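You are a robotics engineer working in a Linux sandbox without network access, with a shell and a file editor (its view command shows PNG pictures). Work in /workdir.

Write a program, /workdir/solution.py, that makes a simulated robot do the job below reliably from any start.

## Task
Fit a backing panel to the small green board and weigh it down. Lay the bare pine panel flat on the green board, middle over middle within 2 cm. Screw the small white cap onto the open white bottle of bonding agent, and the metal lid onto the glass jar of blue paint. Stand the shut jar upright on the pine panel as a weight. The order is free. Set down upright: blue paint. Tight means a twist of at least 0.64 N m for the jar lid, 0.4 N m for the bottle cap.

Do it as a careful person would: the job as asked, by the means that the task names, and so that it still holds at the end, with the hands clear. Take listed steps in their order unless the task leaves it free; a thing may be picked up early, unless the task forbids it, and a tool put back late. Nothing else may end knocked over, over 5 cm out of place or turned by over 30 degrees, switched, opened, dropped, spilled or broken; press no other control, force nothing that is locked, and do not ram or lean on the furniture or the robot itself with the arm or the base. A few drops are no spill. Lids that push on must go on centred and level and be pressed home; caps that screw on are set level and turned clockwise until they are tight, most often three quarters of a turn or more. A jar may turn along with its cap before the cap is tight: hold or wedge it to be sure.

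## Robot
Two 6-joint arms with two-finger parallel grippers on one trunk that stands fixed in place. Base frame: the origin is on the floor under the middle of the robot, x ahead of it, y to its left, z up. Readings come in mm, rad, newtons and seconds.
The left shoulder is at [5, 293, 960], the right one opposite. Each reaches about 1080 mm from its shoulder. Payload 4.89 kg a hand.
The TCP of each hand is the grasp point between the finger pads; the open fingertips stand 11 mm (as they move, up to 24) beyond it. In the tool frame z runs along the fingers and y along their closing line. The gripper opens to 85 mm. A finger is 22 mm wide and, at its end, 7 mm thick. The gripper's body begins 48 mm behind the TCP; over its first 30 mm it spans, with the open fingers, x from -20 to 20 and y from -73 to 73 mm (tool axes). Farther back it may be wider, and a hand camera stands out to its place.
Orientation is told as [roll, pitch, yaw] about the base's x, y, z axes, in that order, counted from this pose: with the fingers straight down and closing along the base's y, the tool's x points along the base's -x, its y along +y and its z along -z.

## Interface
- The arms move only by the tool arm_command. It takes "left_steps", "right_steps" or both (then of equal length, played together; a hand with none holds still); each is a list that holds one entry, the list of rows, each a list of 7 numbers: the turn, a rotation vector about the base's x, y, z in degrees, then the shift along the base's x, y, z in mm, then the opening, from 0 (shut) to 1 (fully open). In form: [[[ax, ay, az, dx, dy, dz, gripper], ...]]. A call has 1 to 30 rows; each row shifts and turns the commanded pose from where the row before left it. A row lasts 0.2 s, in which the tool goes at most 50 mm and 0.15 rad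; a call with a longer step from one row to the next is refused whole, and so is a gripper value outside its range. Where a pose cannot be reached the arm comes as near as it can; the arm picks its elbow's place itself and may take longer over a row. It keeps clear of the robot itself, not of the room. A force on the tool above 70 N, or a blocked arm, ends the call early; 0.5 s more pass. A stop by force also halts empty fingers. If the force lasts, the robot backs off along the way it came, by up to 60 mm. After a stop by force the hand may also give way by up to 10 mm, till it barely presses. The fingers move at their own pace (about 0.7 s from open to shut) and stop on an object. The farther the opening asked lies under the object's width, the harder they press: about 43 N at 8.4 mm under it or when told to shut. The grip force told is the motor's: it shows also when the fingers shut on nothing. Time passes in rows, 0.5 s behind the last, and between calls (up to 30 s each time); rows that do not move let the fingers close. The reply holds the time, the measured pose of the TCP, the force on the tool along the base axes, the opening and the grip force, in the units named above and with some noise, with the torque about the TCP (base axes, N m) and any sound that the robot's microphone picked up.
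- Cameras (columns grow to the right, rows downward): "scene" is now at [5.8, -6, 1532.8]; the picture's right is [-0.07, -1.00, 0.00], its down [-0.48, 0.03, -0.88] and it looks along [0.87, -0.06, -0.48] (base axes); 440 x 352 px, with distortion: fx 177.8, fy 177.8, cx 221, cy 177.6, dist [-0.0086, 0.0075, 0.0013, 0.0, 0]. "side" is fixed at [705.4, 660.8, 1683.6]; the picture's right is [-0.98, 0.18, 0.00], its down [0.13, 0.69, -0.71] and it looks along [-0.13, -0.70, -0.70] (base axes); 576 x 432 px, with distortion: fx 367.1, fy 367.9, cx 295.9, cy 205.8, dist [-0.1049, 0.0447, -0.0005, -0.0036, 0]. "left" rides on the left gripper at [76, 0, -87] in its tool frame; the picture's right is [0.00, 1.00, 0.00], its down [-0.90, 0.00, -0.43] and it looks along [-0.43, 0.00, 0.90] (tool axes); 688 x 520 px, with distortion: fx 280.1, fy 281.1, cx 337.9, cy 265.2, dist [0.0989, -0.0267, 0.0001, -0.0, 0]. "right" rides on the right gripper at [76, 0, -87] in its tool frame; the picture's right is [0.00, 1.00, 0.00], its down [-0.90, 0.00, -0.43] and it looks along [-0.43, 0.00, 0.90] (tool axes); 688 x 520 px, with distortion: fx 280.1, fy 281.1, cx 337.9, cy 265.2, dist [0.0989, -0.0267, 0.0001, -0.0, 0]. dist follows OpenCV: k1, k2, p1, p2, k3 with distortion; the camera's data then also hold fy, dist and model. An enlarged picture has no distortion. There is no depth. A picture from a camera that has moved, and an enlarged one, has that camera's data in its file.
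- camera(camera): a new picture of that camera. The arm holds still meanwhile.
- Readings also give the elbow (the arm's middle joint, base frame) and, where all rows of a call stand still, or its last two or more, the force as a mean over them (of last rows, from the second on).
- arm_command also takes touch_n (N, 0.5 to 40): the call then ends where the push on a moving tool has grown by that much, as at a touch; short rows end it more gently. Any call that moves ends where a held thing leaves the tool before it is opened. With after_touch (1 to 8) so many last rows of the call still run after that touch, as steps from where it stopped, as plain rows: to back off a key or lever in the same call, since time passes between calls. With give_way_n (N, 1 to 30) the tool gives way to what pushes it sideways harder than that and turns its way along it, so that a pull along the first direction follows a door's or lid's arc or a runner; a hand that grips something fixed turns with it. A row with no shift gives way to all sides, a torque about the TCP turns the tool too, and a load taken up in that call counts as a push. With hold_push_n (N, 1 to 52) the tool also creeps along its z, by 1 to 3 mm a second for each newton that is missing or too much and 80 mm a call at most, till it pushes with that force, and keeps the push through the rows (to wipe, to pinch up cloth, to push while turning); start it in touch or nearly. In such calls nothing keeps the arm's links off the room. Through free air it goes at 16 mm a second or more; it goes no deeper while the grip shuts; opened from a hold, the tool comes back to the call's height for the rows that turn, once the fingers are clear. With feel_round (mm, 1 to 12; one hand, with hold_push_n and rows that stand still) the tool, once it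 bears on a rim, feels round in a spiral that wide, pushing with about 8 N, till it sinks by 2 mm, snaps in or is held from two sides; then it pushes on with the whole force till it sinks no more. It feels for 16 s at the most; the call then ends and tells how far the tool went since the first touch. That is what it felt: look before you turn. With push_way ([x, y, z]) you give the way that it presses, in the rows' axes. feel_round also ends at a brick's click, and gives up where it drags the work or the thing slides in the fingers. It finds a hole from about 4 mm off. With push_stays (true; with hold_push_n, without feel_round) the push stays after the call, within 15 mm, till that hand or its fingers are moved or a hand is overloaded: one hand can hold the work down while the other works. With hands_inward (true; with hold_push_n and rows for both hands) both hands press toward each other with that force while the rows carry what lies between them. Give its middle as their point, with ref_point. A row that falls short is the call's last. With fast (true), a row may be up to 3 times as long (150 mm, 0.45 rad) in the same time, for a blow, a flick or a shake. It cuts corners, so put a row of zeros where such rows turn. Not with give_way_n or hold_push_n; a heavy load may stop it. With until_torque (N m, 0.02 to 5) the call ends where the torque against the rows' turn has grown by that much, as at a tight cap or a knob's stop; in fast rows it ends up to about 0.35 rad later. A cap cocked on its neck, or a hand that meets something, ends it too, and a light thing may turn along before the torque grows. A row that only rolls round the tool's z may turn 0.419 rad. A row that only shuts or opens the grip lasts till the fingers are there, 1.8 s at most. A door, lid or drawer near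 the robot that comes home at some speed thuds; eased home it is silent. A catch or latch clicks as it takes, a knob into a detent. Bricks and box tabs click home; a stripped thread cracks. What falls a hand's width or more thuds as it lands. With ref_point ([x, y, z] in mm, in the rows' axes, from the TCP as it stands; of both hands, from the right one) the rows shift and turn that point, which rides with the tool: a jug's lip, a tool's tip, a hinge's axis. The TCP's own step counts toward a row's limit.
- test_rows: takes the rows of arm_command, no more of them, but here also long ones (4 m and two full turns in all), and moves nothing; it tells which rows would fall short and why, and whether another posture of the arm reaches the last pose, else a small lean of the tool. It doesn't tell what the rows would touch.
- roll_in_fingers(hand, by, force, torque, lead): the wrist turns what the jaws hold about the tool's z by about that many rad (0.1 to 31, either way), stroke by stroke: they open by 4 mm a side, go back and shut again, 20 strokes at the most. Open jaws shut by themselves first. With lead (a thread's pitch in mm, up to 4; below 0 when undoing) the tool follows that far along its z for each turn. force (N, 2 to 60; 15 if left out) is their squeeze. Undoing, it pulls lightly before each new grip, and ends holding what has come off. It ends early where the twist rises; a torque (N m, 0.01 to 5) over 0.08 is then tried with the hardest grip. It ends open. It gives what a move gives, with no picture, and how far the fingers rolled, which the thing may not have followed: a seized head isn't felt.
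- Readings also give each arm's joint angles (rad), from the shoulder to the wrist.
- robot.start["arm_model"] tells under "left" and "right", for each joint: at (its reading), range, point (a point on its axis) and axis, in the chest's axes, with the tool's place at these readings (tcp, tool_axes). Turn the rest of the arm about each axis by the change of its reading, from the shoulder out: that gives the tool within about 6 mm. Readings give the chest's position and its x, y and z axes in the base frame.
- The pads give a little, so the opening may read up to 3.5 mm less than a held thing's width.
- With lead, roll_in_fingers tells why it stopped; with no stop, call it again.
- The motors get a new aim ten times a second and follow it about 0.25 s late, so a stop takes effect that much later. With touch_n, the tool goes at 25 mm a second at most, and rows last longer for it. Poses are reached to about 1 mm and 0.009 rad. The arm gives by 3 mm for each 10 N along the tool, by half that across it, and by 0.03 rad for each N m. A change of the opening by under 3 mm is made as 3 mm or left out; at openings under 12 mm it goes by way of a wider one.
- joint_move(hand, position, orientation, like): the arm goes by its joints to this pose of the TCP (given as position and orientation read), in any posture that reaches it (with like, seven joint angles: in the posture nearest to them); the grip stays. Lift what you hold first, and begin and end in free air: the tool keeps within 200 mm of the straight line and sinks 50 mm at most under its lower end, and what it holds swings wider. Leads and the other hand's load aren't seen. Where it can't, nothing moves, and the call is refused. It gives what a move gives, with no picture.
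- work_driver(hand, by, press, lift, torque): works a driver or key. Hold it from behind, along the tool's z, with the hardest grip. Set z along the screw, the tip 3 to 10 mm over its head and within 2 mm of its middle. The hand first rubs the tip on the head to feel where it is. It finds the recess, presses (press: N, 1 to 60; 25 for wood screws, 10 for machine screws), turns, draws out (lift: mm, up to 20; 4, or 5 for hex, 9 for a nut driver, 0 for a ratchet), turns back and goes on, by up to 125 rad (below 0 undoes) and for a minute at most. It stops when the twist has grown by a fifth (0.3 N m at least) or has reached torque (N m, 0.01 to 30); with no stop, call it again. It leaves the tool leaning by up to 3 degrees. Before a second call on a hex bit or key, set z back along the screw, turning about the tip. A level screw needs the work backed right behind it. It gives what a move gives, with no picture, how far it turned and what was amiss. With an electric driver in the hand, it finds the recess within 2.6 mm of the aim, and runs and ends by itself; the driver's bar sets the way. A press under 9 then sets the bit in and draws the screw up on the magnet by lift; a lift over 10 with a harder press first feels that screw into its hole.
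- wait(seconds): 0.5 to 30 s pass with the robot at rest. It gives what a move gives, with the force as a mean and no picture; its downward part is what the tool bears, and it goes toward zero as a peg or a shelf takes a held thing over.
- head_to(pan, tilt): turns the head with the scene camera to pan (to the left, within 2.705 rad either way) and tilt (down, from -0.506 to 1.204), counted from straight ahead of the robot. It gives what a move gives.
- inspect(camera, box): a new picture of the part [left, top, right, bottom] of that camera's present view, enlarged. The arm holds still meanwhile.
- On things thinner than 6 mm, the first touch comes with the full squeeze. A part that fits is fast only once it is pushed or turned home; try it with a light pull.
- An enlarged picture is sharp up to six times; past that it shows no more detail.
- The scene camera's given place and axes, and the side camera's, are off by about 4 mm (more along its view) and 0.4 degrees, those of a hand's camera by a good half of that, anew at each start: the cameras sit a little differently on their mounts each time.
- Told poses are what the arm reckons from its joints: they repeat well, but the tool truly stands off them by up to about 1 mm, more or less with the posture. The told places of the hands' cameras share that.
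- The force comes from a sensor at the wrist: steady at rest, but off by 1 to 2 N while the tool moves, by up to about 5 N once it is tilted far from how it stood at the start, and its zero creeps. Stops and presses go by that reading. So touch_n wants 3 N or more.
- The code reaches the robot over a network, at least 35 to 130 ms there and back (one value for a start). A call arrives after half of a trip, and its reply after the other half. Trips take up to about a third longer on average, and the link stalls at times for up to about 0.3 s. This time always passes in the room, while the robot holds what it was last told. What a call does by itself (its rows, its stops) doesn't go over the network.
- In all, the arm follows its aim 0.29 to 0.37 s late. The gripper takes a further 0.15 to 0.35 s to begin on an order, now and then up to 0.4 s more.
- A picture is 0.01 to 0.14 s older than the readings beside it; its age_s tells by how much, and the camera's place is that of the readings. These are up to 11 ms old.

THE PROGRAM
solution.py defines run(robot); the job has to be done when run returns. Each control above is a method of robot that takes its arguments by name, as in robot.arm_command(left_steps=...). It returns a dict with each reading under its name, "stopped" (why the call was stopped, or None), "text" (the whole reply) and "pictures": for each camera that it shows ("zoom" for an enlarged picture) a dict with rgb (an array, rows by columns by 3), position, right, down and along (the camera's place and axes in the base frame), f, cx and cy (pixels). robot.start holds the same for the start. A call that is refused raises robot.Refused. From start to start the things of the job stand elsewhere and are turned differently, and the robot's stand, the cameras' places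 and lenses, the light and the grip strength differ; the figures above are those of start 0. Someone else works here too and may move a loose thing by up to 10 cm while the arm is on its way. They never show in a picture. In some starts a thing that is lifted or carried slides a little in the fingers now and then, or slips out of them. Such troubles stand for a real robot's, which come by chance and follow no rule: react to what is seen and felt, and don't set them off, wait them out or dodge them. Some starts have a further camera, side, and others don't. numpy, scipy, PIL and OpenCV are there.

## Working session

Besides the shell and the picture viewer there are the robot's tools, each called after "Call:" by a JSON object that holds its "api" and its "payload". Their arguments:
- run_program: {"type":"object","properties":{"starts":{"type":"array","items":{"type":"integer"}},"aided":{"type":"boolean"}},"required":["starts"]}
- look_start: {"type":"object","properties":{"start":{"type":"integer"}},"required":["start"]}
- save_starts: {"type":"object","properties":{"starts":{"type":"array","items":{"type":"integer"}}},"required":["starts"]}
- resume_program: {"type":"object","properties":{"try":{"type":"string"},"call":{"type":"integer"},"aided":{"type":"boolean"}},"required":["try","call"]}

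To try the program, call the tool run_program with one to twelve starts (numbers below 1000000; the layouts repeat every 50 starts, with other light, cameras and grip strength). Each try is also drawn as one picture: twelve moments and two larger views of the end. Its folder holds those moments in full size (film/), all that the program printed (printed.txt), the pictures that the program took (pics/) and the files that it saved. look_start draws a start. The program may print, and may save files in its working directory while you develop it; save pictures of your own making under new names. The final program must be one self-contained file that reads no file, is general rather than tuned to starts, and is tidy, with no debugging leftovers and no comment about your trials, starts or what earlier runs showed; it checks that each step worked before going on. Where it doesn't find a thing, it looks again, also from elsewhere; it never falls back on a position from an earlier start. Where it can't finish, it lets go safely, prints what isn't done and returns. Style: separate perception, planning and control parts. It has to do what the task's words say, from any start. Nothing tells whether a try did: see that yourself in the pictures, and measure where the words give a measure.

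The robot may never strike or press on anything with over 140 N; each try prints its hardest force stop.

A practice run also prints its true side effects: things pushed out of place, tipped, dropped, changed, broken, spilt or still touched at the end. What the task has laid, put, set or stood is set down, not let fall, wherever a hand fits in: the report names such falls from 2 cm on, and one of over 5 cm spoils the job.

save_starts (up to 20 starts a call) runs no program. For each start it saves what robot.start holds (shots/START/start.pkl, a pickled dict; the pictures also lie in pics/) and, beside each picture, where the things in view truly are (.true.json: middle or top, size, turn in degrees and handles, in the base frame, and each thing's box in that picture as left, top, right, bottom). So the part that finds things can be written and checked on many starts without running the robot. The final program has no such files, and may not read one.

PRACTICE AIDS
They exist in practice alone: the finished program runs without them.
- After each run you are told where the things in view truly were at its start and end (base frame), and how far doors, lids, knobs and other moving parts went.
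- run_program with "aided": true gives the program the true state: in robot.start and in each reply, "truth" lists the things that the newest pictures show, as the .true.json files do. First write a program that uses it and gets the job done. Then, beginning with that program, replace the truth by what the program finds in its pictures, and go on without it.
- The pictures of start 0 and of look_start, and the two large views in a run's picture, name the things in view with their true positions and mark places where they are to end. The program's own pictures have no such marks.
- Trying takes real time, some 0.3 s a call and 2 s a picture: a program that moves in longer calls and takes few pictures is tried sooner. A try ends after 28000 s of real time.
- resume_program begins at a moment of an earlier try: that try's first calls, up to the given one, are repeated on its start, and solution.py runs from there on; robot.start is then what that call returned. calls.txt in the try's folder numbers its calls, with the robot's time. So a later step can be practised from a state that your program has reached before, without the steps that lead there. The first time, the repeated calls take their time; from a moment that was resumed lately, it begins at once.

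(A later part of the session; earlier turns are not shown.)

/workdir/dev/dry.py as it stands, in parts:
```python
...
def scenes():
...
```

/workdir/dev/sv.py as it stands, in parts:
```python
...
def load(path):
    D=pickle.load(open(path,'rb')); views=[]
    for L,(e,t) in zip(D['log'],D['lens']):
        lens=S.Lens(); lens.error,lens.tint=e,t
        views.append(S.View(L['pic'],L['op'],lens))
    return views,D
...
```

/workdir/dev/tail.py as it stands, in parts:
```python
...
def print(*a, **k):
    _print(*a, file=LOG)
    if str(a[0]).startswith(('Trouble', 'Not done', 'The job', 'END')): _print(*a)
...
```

```bash
cd /workdir && cat src/21_calib.py src/22_find.py dev/dry.py dev/sv.py
```

```text
# ======================================================================================================
# Perception: the counter's grain gives its height, the cameras' errors and the places where it is bare
# ======================================================================================================

GRAIN_GRID = Grid(1.5)
WORKTOP_HEIGHT = 910.0


def grain(view, level):
    """The fine pattern of the picture, laid out on a level plane, and where the view shows that plane."""
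    pixels = view.project(GRAIN_GRID.points(level))
    grey = view.sample(view.light, pixels)
    seen = cv2.erode(view.sees(pixels).astype(np.uint8), np.ones((7, 7))) > 0
    return np.clip(blur(grey, 0.8) - blur(grey, 2.5), -0.04, 0.04) * seen, seen


def grain_matches(views, level):
    """Lines of sight to the same patches of counter: (first view, second view, sights in each)."""
    half, search = 18, 12
    laid = [grain(view, level) for view in views]
    rows, columns = GRAIN_GRID.shape
    matches = []
    for a, b in itertools.combinations(range(len(views)), 2):
        shared = cv2.erode((laid[a][1] & laid[b][1]).astype(np.uint8), np.ones((2 * half, 2 * half)))
        wide = np.pad(laid[b][0], search)
        pairs = []
        for i, j in itertools.product(range(half, rows - half, 30), range(half, columns - half, 30)):
            if not shared[i, j]:
                continue
            fit = cv2.matchTemplate(wide[i - half:i + half + 2 * search, j - half:j + half + 2 * search],
                                    laid[a][0][i - half:i + half, j - half:j + half], cv2.TM_CCOEFF_NORMED)
            di, dj = np.unravel_index(fit.argmax(), fit.shape)
            if fit[di, dj] > 0.45 and 0 < di < 2 * search and 0 < dj < 2 * search:
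                shift = np.array([di + peak_offset(*fit[di - 1:di + 2, dj]), dj + peak_offset(*fit[di, dj - 1:dj + 2])])
                here = GRAIN_GRID.xy[i, j]
                pairs.append([[*here, level], [*(here + (shift - search) * GRAIN_GRID.cell), level]])
        if len(pairs) >= 4:
            pairs = np.array(pairs)
            matches.append((views[a], views[b],
                            views[a].camera.to_local(pairs[:, 0]), views[b].camera.to_local(pairs[:, 1])))
    return matches


def pad_edges(view):
    """Points and tangents of the finger pads' edges that stand dark against the scene."""
    tip = finger_reach(view.opening)
    points, tangents = [], []
    for y in (view.opening / 2, -view.opening / 2):
        points += [(x, y, tip) for x in np.linspace(-8, 7, 8)] + [(-11, y, tip - z) for z in np.linspace(4, 33, 12)]
        tangents += [(1, 0, 0)] * 8 + [(0, 0, 1)] * 12
    return view.tool.to_base(points), np.array(tangents) @ view.tool.axes.T


def calibrate(views, lenses):
    """Set the lenses so that all views agree on the counter and on their own fingers; return the counter's level."""
    matches = grain_matches(views, WORKTOP_HEIGHT)
    if sum(len(match[2]) for match in matches) < 60:
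        raise Trouble("the cameras' pictures do not agree on the counter")
    pads = [pad_edges(view) for view in views]

    def errors(values):
        for lens, own in zip(lenses, values[1:].reshape(-1, 6)):
            lens.error = own / [1, 1, 1, 500, 500, 500]
        level = WORKTOP_HEIGHT + values[0]
        on_counter = [(a.on_level(sight_a, level) - b.on_level(sight_b, level))[:, :2].ravel() / 1.5
                      for a, b, sight_a, sight_b in matches]
        on_pads = [((view.project(points) - found) * normals).sum(1) * (contrast > 0.15) / 0.3
                   for view, (points, _), (found, normals, contrast) in zip(views, pads, marks)]
        return np.concatenate(on_counter + on_pads + [values[1:] / 2])

    values = np.zeros(1 + 6 * len(lenses))
    for reach in (14, 5, 2.5):
        marks = [view.nearest_edges(*pad, reach) for view, pad in zip(views, pads)]
        values = optimize.least_squares(errors, values, loss="soft_l1").x
        errors(values)
    level = WORKTOP_HEIGHT + values[0]
    for lens in lenses:
        hues = [view.sample(view.hue, view.project(view.on_level(sights, level)))
                for a, b, *both in matches for view, sights in zip((a, b), both) if view.lens is lens]
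        lens.tint = np.median(np.concatenate(hues), 0)
    return level


# ======================================================================================================
# Perception: finding things, first roughly by their colour, then exactly by their edges
# ======================================================================================================

SEARCH_GRID = Grid(3.0)
SURE = 0.44     # the least support by edges at which a thing counts as seen


def likeness(view, hue, spread):
    return np.exp(-0.5 * (((view.hue - view.lens.tint - hue) / spread) ** 2).sum(2)).astype(np.float32)


def whiteness(view):
    around = cv2.medianBlur(cv2.resize((view.light * 40).astype(np.uint8), None, fx=0.125, fy=0.125), 21)
    brighter = view.light - cv2.resize(around, view.light.shape[::-1]) / np.float32(40)
    return ramp(brighter, 0.05, 0.4) * likeness(view, (-0.015, 0.03), 0.08)


def smoothness(view):
    detail = blur(np.abs(blur(view.light, 0.7) - blur(view.light, 2.0)), 1.5)
    return ramp(detail / np.median(detail[view.clear > 0]), 0.8, 0.35) * likeness(view, (0, -0.04), 0.08)


def bottle_colours(view):
    label = np.maximum(likeness(view, (-0.04, 0.06), 0.03), likeness(view, (-0.17, 0.06), 0.05))
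    return 0.7 * label + 0.3 * whiteness(view)


# For each thing: what tells it from its surroundings, and the heights at which to look for that.
CUES = {
    PANEL: (lambda view: likeness(view, (0.15, -0.30), 0.08), (19,)),
    BOARD: (lambda view: likeness(view, (-0.13, -0.21), 0.06), (19,)),
    JAR: (lambda view: likeness(view, (-0.32, 0.17), 0.12), (5, 35, 65)),
    SHUT_JAR: (smoothness, (106,)),
    BOTTLE: (bottle_colours, (5, 50, 95)),
    SHUT_BOTTLE: (bottle_colours, (5, 50, 95)),
    CAP: (whiteness, (16,)),
    LID: (smoothness, (15,)),
    FAN: (whiteness, (10,)),
}


def outline_distances(shape, yaw):
    """Distances from the shape's outline on a patch of the search grid around it."""
    span = np.arange(-int(shape.radius / 3) - 5, int(shape.radius / 3) + 6) * SEARCH_GRID.cell
    return Thing(shape, np.zeros(3), yaw).beside(np.stack(np.meshgrid(span, span, 0.0, indexing="ij"), -1)[:, :, 0])


class Sight:
    """Some views, and the solids that may hide things in them."""

    def __init__(self, views, solids=()):
        self.views, self.solids = list(views), list(solids)

    def cue_maps(self, cue, heights):
        """For each view and height: the cue on the search grid, and where it shows past hands and solids."""
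        for view in self.views:
            values, shown = cue(view), view.clear.copy()
            for solid in self.solids:
                cv2.fillConvexPoly(shown, cv2.convexHull(view.project(solid.skin()).astype(np.int32)), 0.0)
            shown = cv2.erode(shown, np.ones((5, 5)))
            for height in heights:
                pixels = view.project(SEARCH_GRID.points(height))
                yield view.sample(values, pixels), view.sample(shown, pixels) > 0.99

    def rough_places(self, shape, foot):
        """The places where the shape's cue best fills its outline and not its surroundings: (score, thing)."""
        cue, heights = CUES[shape]
        values, shows = map(np.array, zip(*self.cue_maps(cue, foot + np.array(heights))))
        mean, seen = (values * shows).sum(0) / np.maximum(shows.sum(0), 1), shows.any(0).astype(float)

        def average(stencil):
            kernel = stencil / stencil.sum()
            return cv2.filter2D(mean, -1, kernel) / np.maximum(cv2.filter2D(seen, -1, kernel), 0.6)

        distances = [outline_distances(shape, yaw) for yaw in shape.yaws]
        scores = np.array([average(gap < -2) - average((gap > 2) & (gap < 14)) for gap in distances])
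        best = scores.max(0)
        peaks = np.argwhere((best == ndimage.maximum_filter(best, 9)) & (best > 0.12))
        return [(best[i, j], Thing(shape, np.append(SEARCH_GRID.xy[i, j], foot), shape.yaws[scores[:, i, j].argmax()]))
                for i, j in peaks]

    def edges(self, thing):
        """For each view, the thing's edge points that it shows: (view, points, tangents)."""
        for view in self.views:
            eye = view.camera.at
            points, tangents = thing.edges(eye)
            seen = view.sees(view.project(points))
            way = points + (eye - points) * np.linspace(0.02, 0.6, 20)[:, None, None]
            for solid in self.solids:
                seen &= solid.distance(way).min(0) > -2
            if seen.sum() >= 8:
                yield view, points[seen], tangents[seen]

    def snap(self, thing, span):
        """Slide the thing on its level, by span at the most, to where its edges best meet those of the pictures."""
        steps = np.linspace(-span, span, 25)
        shifts = np.stack(np.meshgrid(steps, steps, 0.0), -1).reshape(-1, 3)
        best = (0.0, thing)
        for spin in np.radians([-4, -2, 0, 2, 4]) if isinstance(thing.shape, Board) else [0.0]:
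            trial = replace(thing, yaw=thing.yaw + spin)
            score = np.zeros(len(shifts))
            for view, points, tangents in self.edges(trial):
                normals = view.across(points, tangents)[1]
                score += view.runs_along(view.project(points + shifts[:, None]), normals).sum(1)
            if score.max() > best[0]:
                best = (score.max(), replace(trial, at=trial.at + shifts[score.argmax()]))
        return best[1]

    def fit(self, thing, may_rise):
        """Least-squares fit of the thing's place and turn to the nearest edges in the pictures."""
        def moved(step):
            spin = step[3] / 80 * isinstance(thing.shape, Board)
            return Thing(thing.shape, thing.at + step[:3] * [1, 1, may_rise], wrap(thing.yaw + spin, math.pi))

        def errors(step):
            pose = moved(step).pose
            across = [((view.project(pose.to_base(points)) - found) * normals).sum(1) * ramp(contrast, 0.05, 0.2) / 0.5
                      for view, points, found, normals, contrast in marks]
            return np.concatenate(across + [step / [5, 5, 3, 5]])

        step = np.zeros(4)
        for reach in (3.5, 2.0):
            marks = [(view, moved(step).pose.to_local(points), *view.nearest_edges(points, tangents, reach))
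                     for view, points, tangents in self.edges(moved(step))]
            step = optimize.least_squares(errors, step, loss="soft_l1").x
        return moved(step)

    def support(self, thing):
        """How well the pictures show the thing's edges where it is held to be: about 0 by chance, 1 at best."""
        shown = [view.runs_along(*view.across(points, tangents)) for view, points, tangents in self.edges(thing)]
        wanted = 0.5 * len(thing.edges(self.views[0].camera.at)[0])
        return sum(map(np.sum, shown)) / max(sum(map(len, shown)), wanted)

    def track(self, thing, span=12.0, rises=(0.0,)):
        """The thing as it shows near its expected place, and its support."""
        snapped = max((self.snap(replace(thing, at=thing.at + UP * rise), span) for rise in rises), key=self.support)
        fitted = self.fit(snapped, may_rise=len(rises) > 1)
        return fitted, self.support(fitted)

    def refine(self, thing):
        """A thing that is held where it stood, and so is hardly off, as it shows; unchanged if it shows badly."""
        return self.best([self.fit(thing, may_rise=False)]) or thing

    def slid(self, thing):
        """A carried thing as it shows, if it has clearly slid in the fingers; else unchanged."""
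        found, support = self.track(thing, 6.0, rises=(-4, -2, 0, 2, 4))
        return found if support > SURE and norm(found.at - thing.at) > 3 else thing

    def search(self, shape, feet, rises=(0.0,)):
        """The shape where it shows best, standing at one of these heights, or None where nothing is like it."""
        rough = [place for foot in feet for place in self.rough_places(shape, foot)]
        rough.sort(key=lambda place: -place[0])
        tracked = [(*self.track(thing, rises=rises), colour)
                   for colour, thing in rough[:7] if colour > 0.5 * rough[0][0]]
        found = [(support + 0.5 * colour, thing) for thing, support, colour in tracked if support > SURE]
        return max(found, key=lambda each: each[0])[1] if found else None

    def best(self, things):
        """The candidate that shows best, or None where none shows well enough."""
        best = max(filter(None, things), key=self.support, default=None)
        return best if best and self.support(best) > SURE else None

    def locate(self, thing):
        """The thing near its expected place, or elsewhere on the same level if it shows better there, or None."""
        return self.best([self.track(thing)[0], self.search(thing.shape, [thing.at[2]])])

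    def board_under(self, panel, level):
        """The board that the panel lies on, by how much of its green top shows; with none, it is right underneath."""
        green, shows = map(np.array, zip(*self.cue_maps(CUES[BOARD][0], [level + BOARD.height])))
        evidence = ((green * shows).max(0) - 0.3) * shows.any(0)
        spins = np.radians(np.arange(-90, 90, 3))
        scores = np.array([cv2.filter2D(evidence, -1, 1.0 * (outline_distances(BOARD, panel.yaw + spin) < 0))
                           - 20 * abs(spin) for spin in spins])
        scores -= 0.5 * np.linalg.norm(SEARCH_GRID.xy - panel.at[:2], axis=2)
        k, i, j = np.unravel_index(scores.argmax(), scores.shape)
        return Thing(BOARD, np.append(SEARCH_GRID.xy[i, j], level), wrap(panel.yaw + spins[k], math.pi))


def find_thing(views, level, shape, expected, others):
    """A thing on the counter, on one of the others, or where it is expected; None where it does not show."""
    sight, panel = Sight(views, others.values()), others.get(PANEL.name)
    if shape is BOARD and panel and abs(panel.at[2] - level - BOARD.height) < 5:
        return sight.board_under(panel, level)
    feet = {PANEL: (0, BOARD.height, 75), SHUT_JAR: (0, BOARD.height + PANEL.height)}.get(shape, (0,))
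    rises = (-6, -3, 0, 3, 6) if shape is PANEL else (0,)
    thing = sight.best([sight.search(shape, level + np.array(feet), rises),
                        expected and sight.track(replace(expected, shape=shape), rises=rises)[0]])
    if thing is None and shape in CLOSURE.values():
        tops = [Thing(shape, other.at + UP * (other.shape.height - 9 * isinstance(other.shape, Round)))
                for other in others.values()
                if isinstance(other.shape, Board) or CLOSURE.get(other.shape.name) is shape]
        thing = Sight(views).best([Sight(views).track(top, span=20, rises=(-3, 0, 4, 9))[0] for top in tops]
                                  + [sight.search(shape, [top.at[2]]) for top in tops])
    return thing


def find_things(views, level, shapes, expected):
    """The things of these shapes that the views show, by name. Tall ones come first, as they hide parts of others."""
    things = {}
    for shape in shapes:
        thing = find_thing(views, level, shape, expected.get(shape.name), things)
        if thing:
            things[shape.name] = thing
    return things


"""Kinematic dry run of the whole job on surveyed scenes with things displaced at random."""
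from sv import *
import collections, os, math
from multiprocessing import Pool
def scenes():
    if os.path.exists('/tmp/scenes.pkl'): return pickle.load(open('/tmp/scenes.pkl','rb'))
    out={}
    for p in sorted(glob.glob('/workdir/runs/01[78]_*/009_survey.pkl')+glob.glob('/workdir/runs/02[08]_*/009_survey.pkl')+glob.glob('/workdir/runs/03[1-9]_*/009_survey.pkl')):
        k=int(p.split('/')[3].split('start')[1])%50
        if k in out: continue
        sc=scene_from(p)[0]
        out[k]=(sc.level,{n:(t.at,t.yaw) for n,t in sc.things.items() if n!='stand'},sc.fixtures[0].at,sc.edge,sc.clutter)
    pickle.dump(out,open('/tmp/scenes.pkl','wb')); return out
import inspect
S.__file__='/tmp/sol_build.py'
_ns=dict(S.__dict__); exec(inspect.getsource(S.arm_angles).replace('0.98','0.998').replace('< 0.3','< 0.1'),_ns); TRUE_IK=_ns['arm_angles']
class FakeArms:
    def __init__(s): s.p=dict(S.HOME); s.asked=dict.fromkeys(S.HANDS,85.); s.minlift=[]
    def pose(s,h): return s.p[h]
    def opening(s,h): return s.asked[h]
    def follow(s,paths,**o):
        for h,poses in paths.items():
            if any(TRUE_IK(h,q,spare=0) is None for q in poses): raise S.Trouble('UNREACHABLE')
            s.p[h]=poses[-1]
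        if o.get('touch_n')==10: s.log.append('<TIGHT HOME>')
    def move(s,goals,step=30,**o): s.follow({h:S.line(s.p[h],g) for h,g in goals.items()})
    approach=settle=move
    def feel_along(s,hands,shift):
        for h in hands: s.p[h]=s.p[h]+shift*(1-min(10,S.norm(shift)/2)/S.norm(shift))
        return True
    def rest(s): pass
    def read(s,h,n): return np.zeros(3)
    def set_opening(s,h,o): s.asked[h]=o
    def holds(s,h,w): return True
    def play(s,*a,**k): pass
class W(S.Worker):
    def look(s,h): return []
    def locate(s,v,t): return t
    def set_on(s,c,cl):
        s.arms.move({'left':s.arms.pose('left')+S.UP*-40}); return 0
    def run_down(s,c,h): return 0
    def tighten(s,*a): pass
S.Pinch.press=lambda s:None; S.Pinch.holds=lambda s:True
S.Sight.refine=lambda s,t:t
S.Sight.board_under=lambda s,p,l:S.Thing(S.BOARD,p.at-S.UP*19,s.yaw)
SH={s.name:s for s in ALL[:6]}
def displace(sc,name,rng):
    t=sc.things[name]
    for _ in range(200):
        n=replace(t,at=t.at+rng.uniform(40,100)*S.heading(rng.uniform(0,6.283)))
        if sc.room_for(n)>15 and n.skin()[:,0].min()>sc.edge+3 and n.at[0]<985: return sc.with_thing(n)
    return sc
def one(a):
    k,seed=a; level,th,fan,edge,cl=SC[k]; rng=np.random.default_rng(seed*100+k); t0=time.time()
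    S.VARIETY=np.random.default_rng(seed)
    sc=S.make_scene(level,{n:S.Thing(SH[n],*v) for n,v in th.items()},(S.Thing(S.FAN,fan),),edge,cl)
    log=[]
    if seed:
        name=rng.choice(['green board','green board','bottle','paint jar','jar lid','bottle cap']); sc=displace(sc,name,rng); log.append(f'[{name} {sc.things[name].at[:2].round()}]')
    job=S.Job.__new__(S.Job); job.arms=FakeArms(); job.arms.log=log; job.worker=W(job.arms); job.shut=set(); job.failures=collections.Counter(); job.scene=job.worker.planned=sc
    def survey():
        job.worker.go_home(); job.arms.asked=dict.fromkeys(S.HANDS,85.); job.scene=job.worker.planned; S.Sight.yaw=job.scene[S.BOARD].yaw
    job.survey=survey; do=job.do
    def do2(p):
        log.append(p.thing.shape.name[-3:] if isinstance(p,S.Carry) else 'shut' if isinstance(p,S.Shutting) else 'via' if p.stopover else 'lay%d'%round(np.degrees(p.skew)))
        do(p)
    job.do=do2; S.print=lambda *x:log.append(f'<{x[1]}>')
    for _ in range(S.ROUNDS):
        if not job.advance(): break
    un=[u for u in job.undone()]
    odd=un or any(x[0]=='<' for x in log) or len(log)>9
    if odd: print(k,seed,' '.join(x for i,x in enumerate(log) if i==0 or x!=log[i-1])[:330],'NOTDONE' if [u for u in un if u!=S.TIDYING] else '',un or '',round(time.time()-t0),flush=True)
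    return 'fail' if [u for u in un if u!=S.TIDYING] else 'odd' if odd else 'ok'
SC=scenes()
if __name__=='__main__':
    jobs=[(k,s) for s in range(int(sys.argv[1]),int(sys.argv[2])) for k in SC]
    with Pool(2) as P: print(collections.Counter(P.map(one,jobs,1)))
from pl import *
S=build()
from dataclasses import replace
from functools import partial
def load(path):
    D=pickle.load(open(path,'rb')); views=[]
    for L,(e,t) in zip(D['log'],D['lens']):
        lens=S.Lens(); lens.error,lens.tint=e,t
        views.append(S.View(L['pic'],L['op'],lens))
    return views,D
ALL=[S.BOTTLE,S.JAR,S.PANEL,S.BOARD,S.CAP,S.LID,S.SHUT_BOTTLE,S.SHUT_JAR]
def scene_from(path):
    views,D=load(path); level=D['level']
    shapes=[[s for s in ALL if (s.name,s.height)==k][0] for k in D['shapes']]
    things=S.find_things(views,level,shapes,{})
    cover=S.covered_counter(views,level,things.values()); e=S.front_edge(cover)
    fan=S.Sight(views,things.values()).search(S.FAN,[level])
    return S.make_scene(level,things,(fan,) if fan else (),e,S.clutter_heights(views,cover,level,e)),views,cover
def scene_from_pics(run):
    import json
    lenses={h:S.Lens() for h in S.HANDS}; views=[]
    for p in sorted(glob.glob(run+'/pics/*.json')):
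        n,h=p.split('/')[-1][:-5].split('_')
        if n!='000' and len(views)<6:
            pic=json.load(open(p)); pic['rgb']=cv2.imread(p[:-4]+'png')[...,::-1]; views.append(S.View(pic,85.3,lenses[h]))
    level=S.calibrate(views,list(lenses.values()))
    things=S.find_things(views,level,ALL[:6],{})
    cover=S.covered_counter(views,level,things.values()); e=S.front_edge(cover)
    fan=S.Sight(views,things.values()).search(S.FAN,[level])
    return S.make_scene(level,things,(fan,) if fan else (),e,S.clutter_heights(views,cover,level,e)),views,cover
```

```bash
cd /workdir && cp -r src src_bak6b 2>/dev/null; ls /tmp/scenes.pkl || cp dev/scenes50.pkl /tmp/scenes.pkl; python - <<'E'
import pickle,numpy as np
SC=pickle.load(open('/tmp/scenes.pkl','rb'))
for k in sorted(SC):
    l,t,f,e,c=SC[k]
    p,b=t['pine panel'],t['green board']
    print(k,'panel',p[0].round(),round(np.degrees(p[1])),'board',b[0][:2].round(),round(np.degrees(b[1])),'edge',e)
E
cat dev/pl.py | head -30; cat dev/q9.py; cat dev/steps.sh
```

```text
/tmp/scenes.pkl
0 panel [ 670. -249.  985.] 0 board [666. 278.] -21 edge 538.5
1 panel [ 670. -200.  985.] 0 board [685. 313.] -5 edge 538.5
2 panel [ 671. -201.  984.] 0 board [629. 313.] 8 edge 540.0
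3 panel [ 670. -200.  985.] 0 board [650. 350.] 0 edge 538.5
4 panel [ 671. -200.  985.] 0 board [650. 350.] 0 edge 537.0
5 panel [ 670. -249.  986.] 0 board [617. 299.] -6 edge 538.5
6 panel [ 671. -249.  985.] 0 board [650. 300.] 0 edge 538.5
7 panel [ 670. -300.  986.] 0 board [699. 241.] -7 edge 540.0
8 panel [ 670. -251.  985.] 0 board [638. 263.] 3 edge 538.5
9 panel [ 670. -250.  985.] 0 board [697. 279.] 10 edge 538.5
10 panel [ 670. -251.  985.] 0 board [666. 275.] 3 edge 538.5
11 panel [ 670. -200.  985.] 0 board [650. 349.] 0 edge 538.5
12 panel [ 670. -200.  986.] 0 board [693. 317.] -1 edge 541.5
13 panel [ 670. -300.  985.] 0 board [650. 249.] 0 edge 538.5
14 panel [ 670. -200.  985.] 0 board [651. 350.] 0 edge 538.5
15 panel [ 671. -250.  985.] 0 board [651. 299.] 0 edge 541.5
16 panel [ 671. -300.  985.] 0 board [650. 250.] 0 edge 538.5
17 panel [ 670. -250.  984.] 0 board [650. 300.] 0 edge 540.0
18 panel [ 670. -300.  984.] 0 board [650. 250.] 0 edge 537.0
19 panel [ 670. -250.  986.] 0 board [651. 300.] 0 edge 540.0
20 panel [ 670. -250.  985.] 0 board [701. 300.] 0 edge 538.5
21 panel [ 670. -201.  984.] 0 board [650. 350.] 0 edge 535.5
22 panel [ 670. -250.  984.] 0 board [605. 271.] -3 edge 538.5
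23 panel [ 670. -201.  984.] 0 board [623. 326.] -7 edge 538.5
24 panel [ 670. -150.  986.] 0 board [609. 398.] -1 edge 538.5
25 panel [ 669. -250.  985.] 0 board [652. 277.] -16 edge 538.5
26 panel [ 670. -200.  985.] 0 board [684. 308.] -12 edge 538.5
27 panel [ 670. -250.  985.] 0 board [651. 299.] 0 edge 540.0
28 panel [ 671. -201.  985.] 0 board [743. 267.] -90 edge 538.5
29 panel [ 671. -251.  985.] 0 board [650. 300.] 0 edge 537.0
30 panel [ 670. -201.  985.] 0 board [643. 298.] 0 edge 540.0
31 panel [ 671. -250.  985.] 0 board [674. 266.] -8 edge 538.5
32 panel [ 669. -251.  984.] 0 board [695. 260.] -5 edge 538.5
33 panel [ 670. -251.  985.] 0 board [651. 300.] 0 edge 537.0
34 panel [ 671. -200.  985.] 0 board [677. 334.] -14 edge 538.5
35 panel [ 670. -251.  985.] 0 board [650. 299.] 0 edge 538.5
36 panel [ 671. -201.  984.] 0 board [614. 334.] -17 edge 538.5
37 panel [ 671. -301.  985.] 0 board [640. 232.] 17 edge 540.0
38 panel [ 669. -301.  985.] 0 board [650. 250.] 0 edge 540.0
39 panel [ 670. -200.  985.] 0 board [650. 350.] 0 edge 538.5
40 panel [ 670. -300.  985.] 0 board [801.  75.] 27 edge 540.0
41 panel [ 671. -251.  985.] 0 board [705. 271.] -5 edge 538.5
42 panel [ 670. -300.  985.] 0 board [650. 249.] 0 edge 541.5
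43 panel [ 669. -300.  986.] 0 board [599. 247.] -3 edge 540.0
44 panel [ 670. -250.  985.] 0 board [619. 277.] -5 edge 538.5
45 panel [ 670. -250.  986.] 0 board [815. 442.] -21 edge 540.0
46 panel [ 670. -250.  985.] 0 board [808. 435.] 78 edge 537.0
47 panel [ 670. -250.  985.] 0 board [819. 430.] 19 edge 538.5
48 panel [ 671. -300.  985.] 0 board [650. 250.] 0 edge 541.5
49 panel [ 670. -251.  985.] 0 board [678. 273.] -11 edge 538.5
import sys,glob,pickle,time,types
sys.path.insert(0,'/workdir/dev')
def build(upto='99'):
    src=''.join(open(f).read() for f in sorted(glob.glob('/workdir/src/*.py')) if f.split('/')[-1][:2]<=upto)
    m=types.ModuleType('sol'); sys.modules['sol']=m
    open('/tmp/sol_build.py','w').write(src)
    exec(compile(src,'/tmp/sol_build.py','exec'),m.__dict__); return m
from util import save,hcat,vcat,rpy2R,np,cv2,BOT,CAP,JAR,LID,PINE,GREEN
np.set_printoptions(precision=2,suppress=True,linewidth=180)
def survey(S,path,cal=True):
    D=pickle.load(open(path,'rb')); lenses={h:S.Lens() for h in S.HANDS}
    views=[S.View(L['pic'],L['op'],lenses[L['hand']]) for L in D['log']]
    level=S.calibrate(views,list(lenses.values())) if cal else 910
    return views,lenses,level,D['truth']
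SURV=sorted(glob.glob('/workdir/runs/007_*/survey.pkl'))
import sys
from dry import *
orig=S.plan_transit
def pt(scene,hand,start,goal,opening):
    gap,poses=orig(scene,hand,start,goal,opening)
    if gap<3:
        gaps=[scene.arm_gap(hand,p,opening) for p in poses]; k=int(np.argmin(gaps))
        print('  tight',hand,round(gap,1),k,len(poses),'start',start.at.round(),'at',poses[k].at.round(),'gap0',round(gaps[0],1),'goalgap',round(gaps[-1],1),'angles',np.round(TRUE_IK(hand,poses[k],spare=-1),2) if TRUE_IK(hand,poses[k],spare=-1) is not None else None)
        p=poses[k]; ang=S.arm_angles(hand,p)
        if ang is not None:
            m,r=S.arm_balls(hand,ang); pts=np.concatenate([p.to_base(S.hand_points(opening)),m]); rr=np.concatenate([np.zeros(len(pts)-len(r)),r])
            print('    ',{n:round(float((t.distance(pts)-rr).min()),1) for n,t in [*scene.things.items(),('fan',scene.fixtures[0]),*[(h,a) for h,a in scene.arms.items() if h!=hand]]}, 'cab',(S.box_distance(S.CABINET_FRONT-pts[:,0],S.CABINET_UNDERSIDE-pts[:,2])-rr).min().round(1))
    return gap,poses
S.plan_transit=pt
for a in sys.argv[1:]:
    print(a, one(tuple(map(int,a.split(',')))))
#!/bin/bash
# one line of steps per run
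for d in "$@"; do echo -n "$(basename $d): "; grep -E '^(STEP|Trouble|SURVEY.*MISS|Not done)|depths|torques' $d/log.txt | awk '/^STEP carry/{printf "%s:%s/%s ", $3=="paint"?"J":"B", $(NF-2), $NF; next} /^STEP lay/{printf "lay "; next} /^STEP shut/{printf "shut "; next} /depths/{printf "(%s>%s ", $2,$4; next} /torques/{gsub(/\]/,""); printf "%s) ", $NF; next} {printf "<<%s>> ", substr($0,1,70)}'; echo " feel=$(grep -c feel_round $d/log.txt)"; done
```

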